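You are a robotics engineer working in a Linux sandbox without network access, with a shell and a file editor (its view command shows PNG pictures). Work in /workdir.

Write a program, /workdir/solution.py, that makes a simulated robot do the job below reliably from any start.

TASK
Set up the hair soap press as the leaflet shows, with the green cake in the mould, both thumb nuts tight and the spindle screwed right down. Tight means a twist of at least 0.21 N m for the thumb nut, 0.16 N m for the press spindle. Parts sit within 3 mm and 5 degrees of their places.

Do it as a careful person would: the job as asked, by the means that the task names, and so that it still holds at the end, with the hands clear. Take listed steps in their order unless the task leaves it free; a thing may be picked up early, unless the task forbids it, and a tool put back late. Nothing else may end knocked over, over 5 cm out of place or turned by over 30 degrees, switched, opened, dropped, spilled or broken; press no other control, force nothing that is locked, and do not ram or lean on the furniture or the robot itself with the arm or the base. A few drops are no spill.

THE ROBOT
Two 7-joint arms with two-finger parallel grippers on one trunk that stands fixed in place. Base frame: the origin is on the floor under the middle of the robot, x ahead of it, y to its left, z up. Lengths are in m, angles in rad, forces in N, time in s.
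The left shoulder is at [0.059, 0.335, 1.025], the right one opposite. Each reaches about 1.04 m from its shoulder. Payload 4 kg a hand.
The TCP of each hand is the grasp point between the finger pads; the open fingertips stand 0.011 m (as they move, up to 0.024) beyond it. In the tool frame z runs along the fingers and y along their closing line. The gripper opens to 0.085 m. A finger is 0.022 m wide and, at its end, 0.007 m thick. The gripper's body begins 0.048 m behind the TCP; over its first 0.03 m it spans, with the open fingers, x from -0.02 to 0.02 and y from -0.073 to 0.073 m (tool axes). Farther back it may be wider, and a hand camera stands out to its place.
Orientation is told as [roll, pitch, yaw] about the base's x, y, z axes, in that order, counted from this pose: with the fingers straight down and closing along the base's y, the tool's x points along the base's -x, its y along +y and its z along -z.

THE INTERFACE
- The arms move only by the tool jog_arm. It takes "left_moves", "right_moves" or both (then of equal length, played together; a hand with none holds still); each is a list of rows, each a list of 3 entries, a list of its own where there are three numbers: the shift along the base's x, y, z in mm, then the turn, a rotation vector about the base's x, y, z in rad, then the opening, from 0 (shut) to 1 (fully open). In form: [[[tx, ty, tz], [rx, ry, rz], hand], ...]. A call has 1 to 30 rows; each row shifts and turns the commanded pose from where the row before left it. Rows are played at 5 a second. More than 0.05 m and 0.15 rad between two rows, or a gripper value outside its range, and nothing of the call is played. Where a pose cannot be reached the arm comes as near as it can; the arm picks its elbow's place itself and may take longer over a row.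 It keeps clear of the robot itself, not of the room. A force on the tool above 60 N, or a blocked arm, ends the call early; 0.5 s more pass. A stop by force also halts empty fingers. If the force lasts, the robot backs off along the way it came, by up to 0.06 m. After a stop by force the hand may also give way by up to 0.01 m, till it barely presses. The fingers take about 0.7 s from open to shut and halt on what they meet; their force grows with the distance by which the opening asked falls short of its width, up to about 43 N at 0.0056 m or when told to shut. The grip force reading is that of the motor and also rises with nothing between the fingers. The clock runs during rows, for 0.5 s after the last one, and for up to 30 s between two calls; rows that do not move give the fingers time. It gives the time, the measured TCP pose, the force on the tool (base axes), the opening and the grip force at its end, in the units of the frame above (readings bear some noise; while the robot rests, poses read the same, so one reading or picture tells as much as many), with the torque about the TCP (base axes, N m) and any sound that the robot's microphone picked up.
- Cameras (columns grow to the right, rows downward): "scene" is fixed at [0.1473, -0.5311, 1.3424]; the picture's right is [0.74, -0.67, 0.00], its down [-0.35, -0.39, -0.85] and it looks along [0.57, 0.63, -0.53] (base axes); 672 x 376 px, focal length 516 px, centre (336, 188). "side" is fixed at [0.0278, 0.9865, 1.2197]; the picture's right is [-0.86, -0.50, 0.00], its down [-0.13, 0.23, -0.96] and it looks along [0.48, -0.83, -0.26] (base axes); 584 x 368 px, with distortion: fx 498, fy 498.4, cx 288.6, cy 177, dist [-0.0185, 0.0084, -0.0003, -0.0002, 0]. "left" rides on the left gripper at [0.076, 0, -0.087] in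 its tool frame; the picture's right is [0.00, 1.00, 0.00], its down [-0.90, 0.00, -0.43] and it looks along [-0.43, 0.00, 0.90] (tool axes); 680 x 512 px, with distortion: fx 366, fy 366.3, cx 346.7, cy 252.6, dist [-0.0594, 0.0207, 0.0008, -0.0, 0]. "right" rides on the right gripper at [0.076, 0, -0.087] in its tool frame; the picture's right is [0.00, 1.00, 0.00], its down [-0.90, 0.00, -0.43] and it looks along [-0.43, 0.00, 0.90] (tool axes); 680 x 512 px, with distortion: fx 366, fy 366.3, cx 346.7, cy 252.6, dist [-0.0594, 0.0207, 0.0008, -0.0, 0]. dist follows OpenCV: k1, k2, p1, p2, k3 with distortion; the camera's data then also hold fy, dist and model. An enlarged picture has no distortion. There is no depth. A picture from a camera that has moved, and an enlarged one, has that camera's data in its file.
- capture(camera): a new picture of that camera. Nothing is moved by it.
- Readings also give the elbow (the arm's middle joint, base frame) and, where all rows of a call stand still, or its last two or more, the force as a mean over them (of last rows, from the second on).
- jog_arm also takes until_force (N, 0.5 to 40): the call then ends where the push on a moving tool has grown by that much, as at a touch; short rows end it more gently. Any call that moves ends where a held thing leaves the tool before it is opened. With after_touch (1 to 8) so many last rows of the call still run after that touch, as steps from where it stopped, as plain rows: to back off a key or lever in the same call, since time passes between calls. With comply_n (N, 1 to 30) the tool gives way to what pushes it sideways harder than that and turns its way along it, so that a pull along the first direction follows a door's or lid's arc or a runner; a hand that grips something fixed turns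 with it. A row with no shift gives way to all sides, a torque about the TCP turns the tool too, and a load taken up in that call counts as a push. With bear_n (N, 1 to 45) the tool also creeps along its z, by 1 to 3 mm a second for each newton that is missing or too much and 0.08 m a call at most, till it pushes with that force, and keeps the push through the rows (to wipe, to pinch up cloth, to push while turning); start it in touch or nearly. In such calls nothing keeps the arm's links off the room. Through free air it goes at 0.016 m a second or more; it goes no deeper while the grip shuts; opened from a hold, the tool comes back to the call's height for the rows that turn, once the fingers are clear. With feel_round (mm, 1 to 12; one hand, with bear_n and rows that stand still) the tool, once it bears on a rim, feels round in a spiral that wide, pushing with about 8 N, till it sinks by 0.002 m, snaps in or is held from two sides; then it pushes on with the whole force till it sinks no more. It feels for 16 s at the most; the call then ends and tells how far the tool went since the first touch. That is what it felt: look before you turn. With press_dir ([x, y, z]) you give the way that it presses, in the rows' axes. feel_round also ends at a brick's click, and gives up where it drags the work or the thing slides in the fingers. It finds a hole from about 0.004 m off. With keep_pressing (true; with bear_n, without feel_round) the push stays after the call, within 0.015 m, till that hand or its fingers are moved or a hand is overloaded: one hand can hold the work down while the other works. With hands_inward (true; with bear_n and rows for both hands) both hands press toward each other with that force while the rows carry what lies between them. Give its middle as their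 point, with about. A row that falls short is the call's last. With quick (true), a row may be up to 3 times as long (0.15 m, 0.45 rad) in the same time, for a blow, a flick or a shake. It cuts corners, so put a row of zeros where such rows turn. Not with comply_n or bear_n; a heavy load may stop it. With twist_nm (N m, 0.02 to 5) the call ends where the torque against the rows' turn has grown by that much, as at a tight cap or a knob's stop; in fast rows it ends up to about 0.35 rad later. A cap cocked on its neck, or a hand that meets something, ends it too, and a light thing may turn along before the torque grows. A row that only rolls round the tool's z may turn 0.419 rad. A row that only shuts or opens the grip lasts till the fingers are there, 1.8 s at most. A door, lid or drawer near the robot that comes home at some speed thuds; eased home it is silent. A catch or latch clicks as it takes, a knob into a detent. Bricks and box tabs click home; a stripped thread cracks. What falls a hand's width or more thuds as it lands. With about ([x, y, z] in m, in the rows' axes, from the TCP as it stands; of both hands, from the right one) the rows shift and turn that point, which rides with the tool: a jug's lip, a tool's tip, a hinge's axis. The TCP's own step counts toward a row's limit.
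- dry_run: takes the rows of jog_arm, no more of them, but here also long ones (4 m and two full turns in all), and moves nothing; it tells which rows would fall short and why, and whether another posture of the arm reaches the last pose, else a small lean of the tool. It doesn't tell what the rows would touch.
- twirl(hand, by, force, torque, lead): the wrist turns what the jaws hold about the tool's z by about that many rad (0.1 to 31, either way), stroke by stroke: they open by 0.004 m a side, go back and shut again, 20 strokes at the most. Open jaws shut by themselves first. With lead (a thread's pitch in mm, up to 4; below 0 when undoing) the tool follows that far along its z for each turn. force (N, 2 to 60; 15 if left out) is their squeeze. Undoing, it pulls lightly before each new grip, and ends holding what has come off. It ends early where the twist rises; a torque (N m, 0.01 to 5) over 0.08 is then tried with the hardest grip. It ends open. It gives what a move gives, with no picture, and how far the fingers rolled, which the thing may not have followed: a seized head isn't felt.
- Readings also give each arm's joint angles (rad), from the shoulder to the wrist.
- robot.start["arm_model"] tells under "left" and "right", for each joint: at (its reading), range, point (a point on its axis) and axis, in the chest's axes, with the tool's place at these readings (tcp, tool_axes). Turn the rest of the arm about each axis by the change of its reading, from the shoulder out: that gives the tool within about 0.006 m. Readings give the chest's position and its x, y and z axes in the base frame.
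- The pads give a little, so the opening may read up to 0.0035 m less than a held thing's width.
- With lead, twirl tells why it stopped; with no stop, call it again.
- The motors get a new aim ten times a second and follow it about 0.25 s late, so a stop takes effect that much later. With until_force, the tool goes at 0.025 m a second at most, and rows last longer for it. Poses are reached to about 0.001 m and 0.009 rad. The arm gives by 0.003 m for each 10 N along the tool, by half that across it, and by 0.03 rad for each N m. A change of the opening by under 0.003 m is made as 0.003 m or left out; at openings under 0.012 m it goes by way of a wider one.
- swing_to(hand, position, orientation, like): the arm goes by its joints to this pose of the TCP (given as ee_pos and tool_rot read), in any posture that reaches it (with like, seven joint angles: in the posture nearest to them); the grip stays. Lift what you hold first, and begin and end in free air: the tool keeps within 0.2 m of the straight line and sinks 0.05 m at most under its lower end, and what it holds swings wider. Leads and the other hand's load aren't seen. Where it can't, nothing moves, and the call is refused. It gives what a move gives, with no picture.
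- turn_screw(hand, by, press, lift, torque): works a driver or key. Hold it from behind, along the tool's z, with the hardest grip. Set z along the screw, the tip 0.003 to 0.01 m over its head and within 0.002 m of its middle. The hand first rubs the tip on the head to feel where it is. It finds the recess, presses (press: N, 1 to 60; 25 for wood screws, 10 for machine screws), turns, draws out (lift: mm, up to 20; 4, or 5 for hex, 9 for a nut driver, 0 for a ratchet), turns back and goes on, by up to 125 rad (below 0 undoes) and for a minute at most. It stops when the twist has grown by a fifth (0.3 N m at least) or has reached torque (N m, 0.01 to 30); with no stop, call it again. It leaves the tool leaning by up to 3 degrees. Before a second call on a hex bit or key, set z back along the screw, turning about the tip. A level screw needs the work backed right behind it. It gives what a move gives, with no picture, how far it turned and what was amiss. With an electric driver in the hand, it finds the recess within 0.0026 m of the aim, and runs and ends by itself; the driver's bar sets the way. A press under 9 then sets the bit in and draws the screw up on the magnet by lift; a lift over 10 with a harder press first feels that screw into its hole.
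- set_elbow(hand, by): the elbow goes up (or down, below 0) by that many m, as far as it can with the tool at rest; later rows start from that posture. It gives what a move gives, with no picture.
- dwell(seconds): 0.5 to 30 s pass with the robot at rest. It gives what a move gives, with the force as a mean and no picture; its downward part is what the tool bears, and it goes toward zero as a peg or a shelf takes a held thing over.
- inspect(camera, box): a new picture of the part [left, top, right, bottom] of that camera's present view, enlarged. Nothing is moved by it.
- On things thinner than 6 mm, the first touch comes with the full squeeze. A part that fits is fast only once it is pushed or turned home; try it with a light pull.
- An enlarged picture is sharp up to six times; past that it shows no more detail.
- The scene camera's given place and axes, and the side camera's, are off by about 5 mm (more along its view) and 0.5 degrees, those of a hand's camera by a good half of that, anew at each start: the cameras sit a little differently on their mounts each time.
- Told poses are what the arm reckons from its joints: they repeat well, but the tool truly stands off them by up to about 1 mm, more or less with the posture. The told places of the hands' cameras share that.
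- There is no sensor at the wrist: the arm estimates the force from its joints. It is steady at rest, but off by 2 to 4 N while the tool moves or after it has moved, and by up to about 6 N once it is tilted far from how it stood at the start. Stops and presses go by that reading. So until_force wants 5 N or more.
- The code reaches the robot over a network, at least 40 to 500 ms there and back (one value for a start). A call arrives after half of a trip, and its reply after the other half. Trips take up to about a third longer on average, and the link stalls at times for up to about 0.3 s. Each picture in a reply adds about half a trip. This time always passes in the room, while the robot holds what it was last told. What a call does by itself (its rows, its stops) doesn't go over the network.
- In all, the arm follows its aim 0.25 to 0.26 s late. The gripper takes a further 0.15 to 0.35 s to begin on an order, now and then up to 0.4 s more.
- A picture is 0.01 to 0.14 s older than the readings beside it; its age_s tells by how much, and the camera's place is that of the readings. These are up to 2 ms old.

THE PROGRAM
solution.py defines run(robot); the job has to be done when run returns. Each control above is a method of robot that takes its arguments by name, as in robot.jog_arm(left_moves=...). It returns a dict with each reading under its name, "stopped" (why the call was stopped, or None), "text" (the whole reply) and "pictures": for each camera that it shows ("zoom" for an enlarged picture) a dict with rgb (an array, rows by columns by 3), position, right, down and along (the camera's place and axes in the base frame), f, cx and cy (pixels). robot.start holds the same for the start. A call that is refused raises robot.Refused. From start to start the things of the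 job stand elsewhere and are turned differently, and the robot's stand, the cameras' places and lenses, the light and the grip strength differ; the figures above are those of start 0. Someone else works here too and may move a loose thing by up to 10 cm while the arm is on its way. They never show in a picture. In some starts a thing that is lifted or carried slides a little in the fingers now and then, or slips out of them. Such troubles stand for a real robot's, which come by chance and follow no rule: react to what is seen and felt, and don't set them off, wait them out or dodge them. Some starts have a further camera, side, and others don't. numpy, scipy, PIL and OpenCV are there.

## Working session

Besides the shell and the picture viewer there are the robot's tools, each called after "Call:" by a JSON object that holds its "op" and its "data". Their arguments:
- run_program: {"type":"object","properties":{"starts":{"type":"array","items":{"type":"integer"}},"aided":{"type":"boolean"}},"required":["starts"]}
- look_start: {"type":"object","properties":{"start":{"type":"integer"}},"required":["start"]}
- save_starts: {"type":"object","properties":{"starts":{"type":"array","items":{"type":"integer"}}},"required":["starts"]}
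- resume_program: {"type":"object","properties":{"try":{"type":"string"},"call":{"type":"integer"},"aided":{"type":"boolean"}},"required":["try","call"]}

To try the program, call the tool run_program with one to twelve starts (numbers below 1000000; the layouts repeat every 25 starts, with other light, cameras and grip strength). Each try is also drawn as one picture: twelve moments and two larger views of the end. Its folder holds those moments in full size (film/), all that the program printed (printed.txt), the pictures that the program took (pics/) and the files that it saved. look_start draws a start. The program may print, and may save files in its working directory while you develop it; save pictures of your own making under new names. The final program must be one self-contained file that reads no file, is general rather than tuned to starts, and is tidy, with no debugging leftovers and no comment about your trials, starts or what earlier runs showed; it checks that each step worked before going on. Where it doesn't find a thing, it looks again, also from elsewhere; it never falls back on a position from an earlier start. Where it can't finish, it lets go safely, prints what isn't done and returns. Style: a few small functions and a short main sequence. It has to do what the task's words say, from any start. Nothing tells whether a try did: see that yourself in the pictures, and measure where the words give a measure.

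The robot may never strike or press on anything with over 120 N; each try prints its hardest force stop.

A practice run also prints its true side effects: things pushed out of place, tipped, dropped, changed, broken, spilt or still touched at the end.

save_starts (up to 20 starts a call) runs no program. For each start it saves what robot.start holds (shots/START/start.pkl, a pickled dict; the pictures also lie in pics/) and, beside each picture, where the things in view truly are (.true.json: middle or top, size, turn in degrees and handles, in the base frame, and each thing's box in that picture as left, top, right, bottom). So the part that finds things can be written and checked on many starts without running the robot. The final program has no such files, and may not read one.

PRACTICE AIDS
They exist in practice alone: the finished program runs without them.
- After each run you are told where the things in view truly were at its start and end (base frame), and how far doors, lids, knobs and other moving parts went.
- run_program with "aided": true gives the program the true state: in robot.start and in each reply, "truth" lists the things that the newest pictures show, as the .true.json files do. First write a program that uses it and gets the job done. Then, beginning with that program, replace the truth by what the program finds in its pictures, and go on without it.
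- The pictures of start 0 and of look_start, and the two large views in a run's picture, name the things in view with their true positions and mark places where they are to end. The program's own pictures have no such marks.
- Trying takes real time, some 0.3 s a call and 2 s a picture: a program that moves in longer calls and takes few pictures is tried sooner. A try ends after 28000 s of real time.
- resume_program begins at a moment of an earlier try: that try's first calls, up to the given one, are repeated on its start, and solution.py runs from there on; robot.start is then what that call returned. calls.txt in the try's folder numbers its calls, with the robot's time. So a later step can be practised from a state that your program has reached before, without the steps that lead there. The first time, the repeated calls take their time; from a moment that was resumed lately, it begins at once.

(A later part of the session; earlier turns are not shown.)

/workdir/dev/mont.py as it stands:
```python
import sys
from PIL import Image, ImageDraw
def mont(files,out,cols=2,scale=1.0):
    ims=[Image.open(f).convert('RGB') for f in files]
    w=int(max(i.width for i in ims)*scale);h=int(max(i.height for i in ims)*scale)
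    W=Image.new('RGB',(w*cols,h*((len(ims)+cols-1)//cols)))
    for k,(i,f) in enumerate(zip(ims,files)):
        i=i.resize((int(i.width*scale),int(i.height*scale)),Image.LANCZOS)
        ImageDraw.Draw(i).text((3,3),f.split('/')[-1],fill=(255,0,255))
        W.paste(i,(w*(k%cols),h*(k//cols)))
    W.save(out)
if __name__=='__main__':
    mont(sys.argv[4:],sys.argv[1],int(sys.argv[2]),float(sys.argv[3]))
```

```bash
cd /workdir && python3 dev/mont.py /tmp/m.png 3 0.75 runs/009_start8/v002.jpg runs/009_start8/v003.jpg runs/009_start8/v010.jpg runs/009_start8/v014.jpg runs/009_start8/v018.jpg runs/009_start8/v019.jpg
```

```text
(no output)
```

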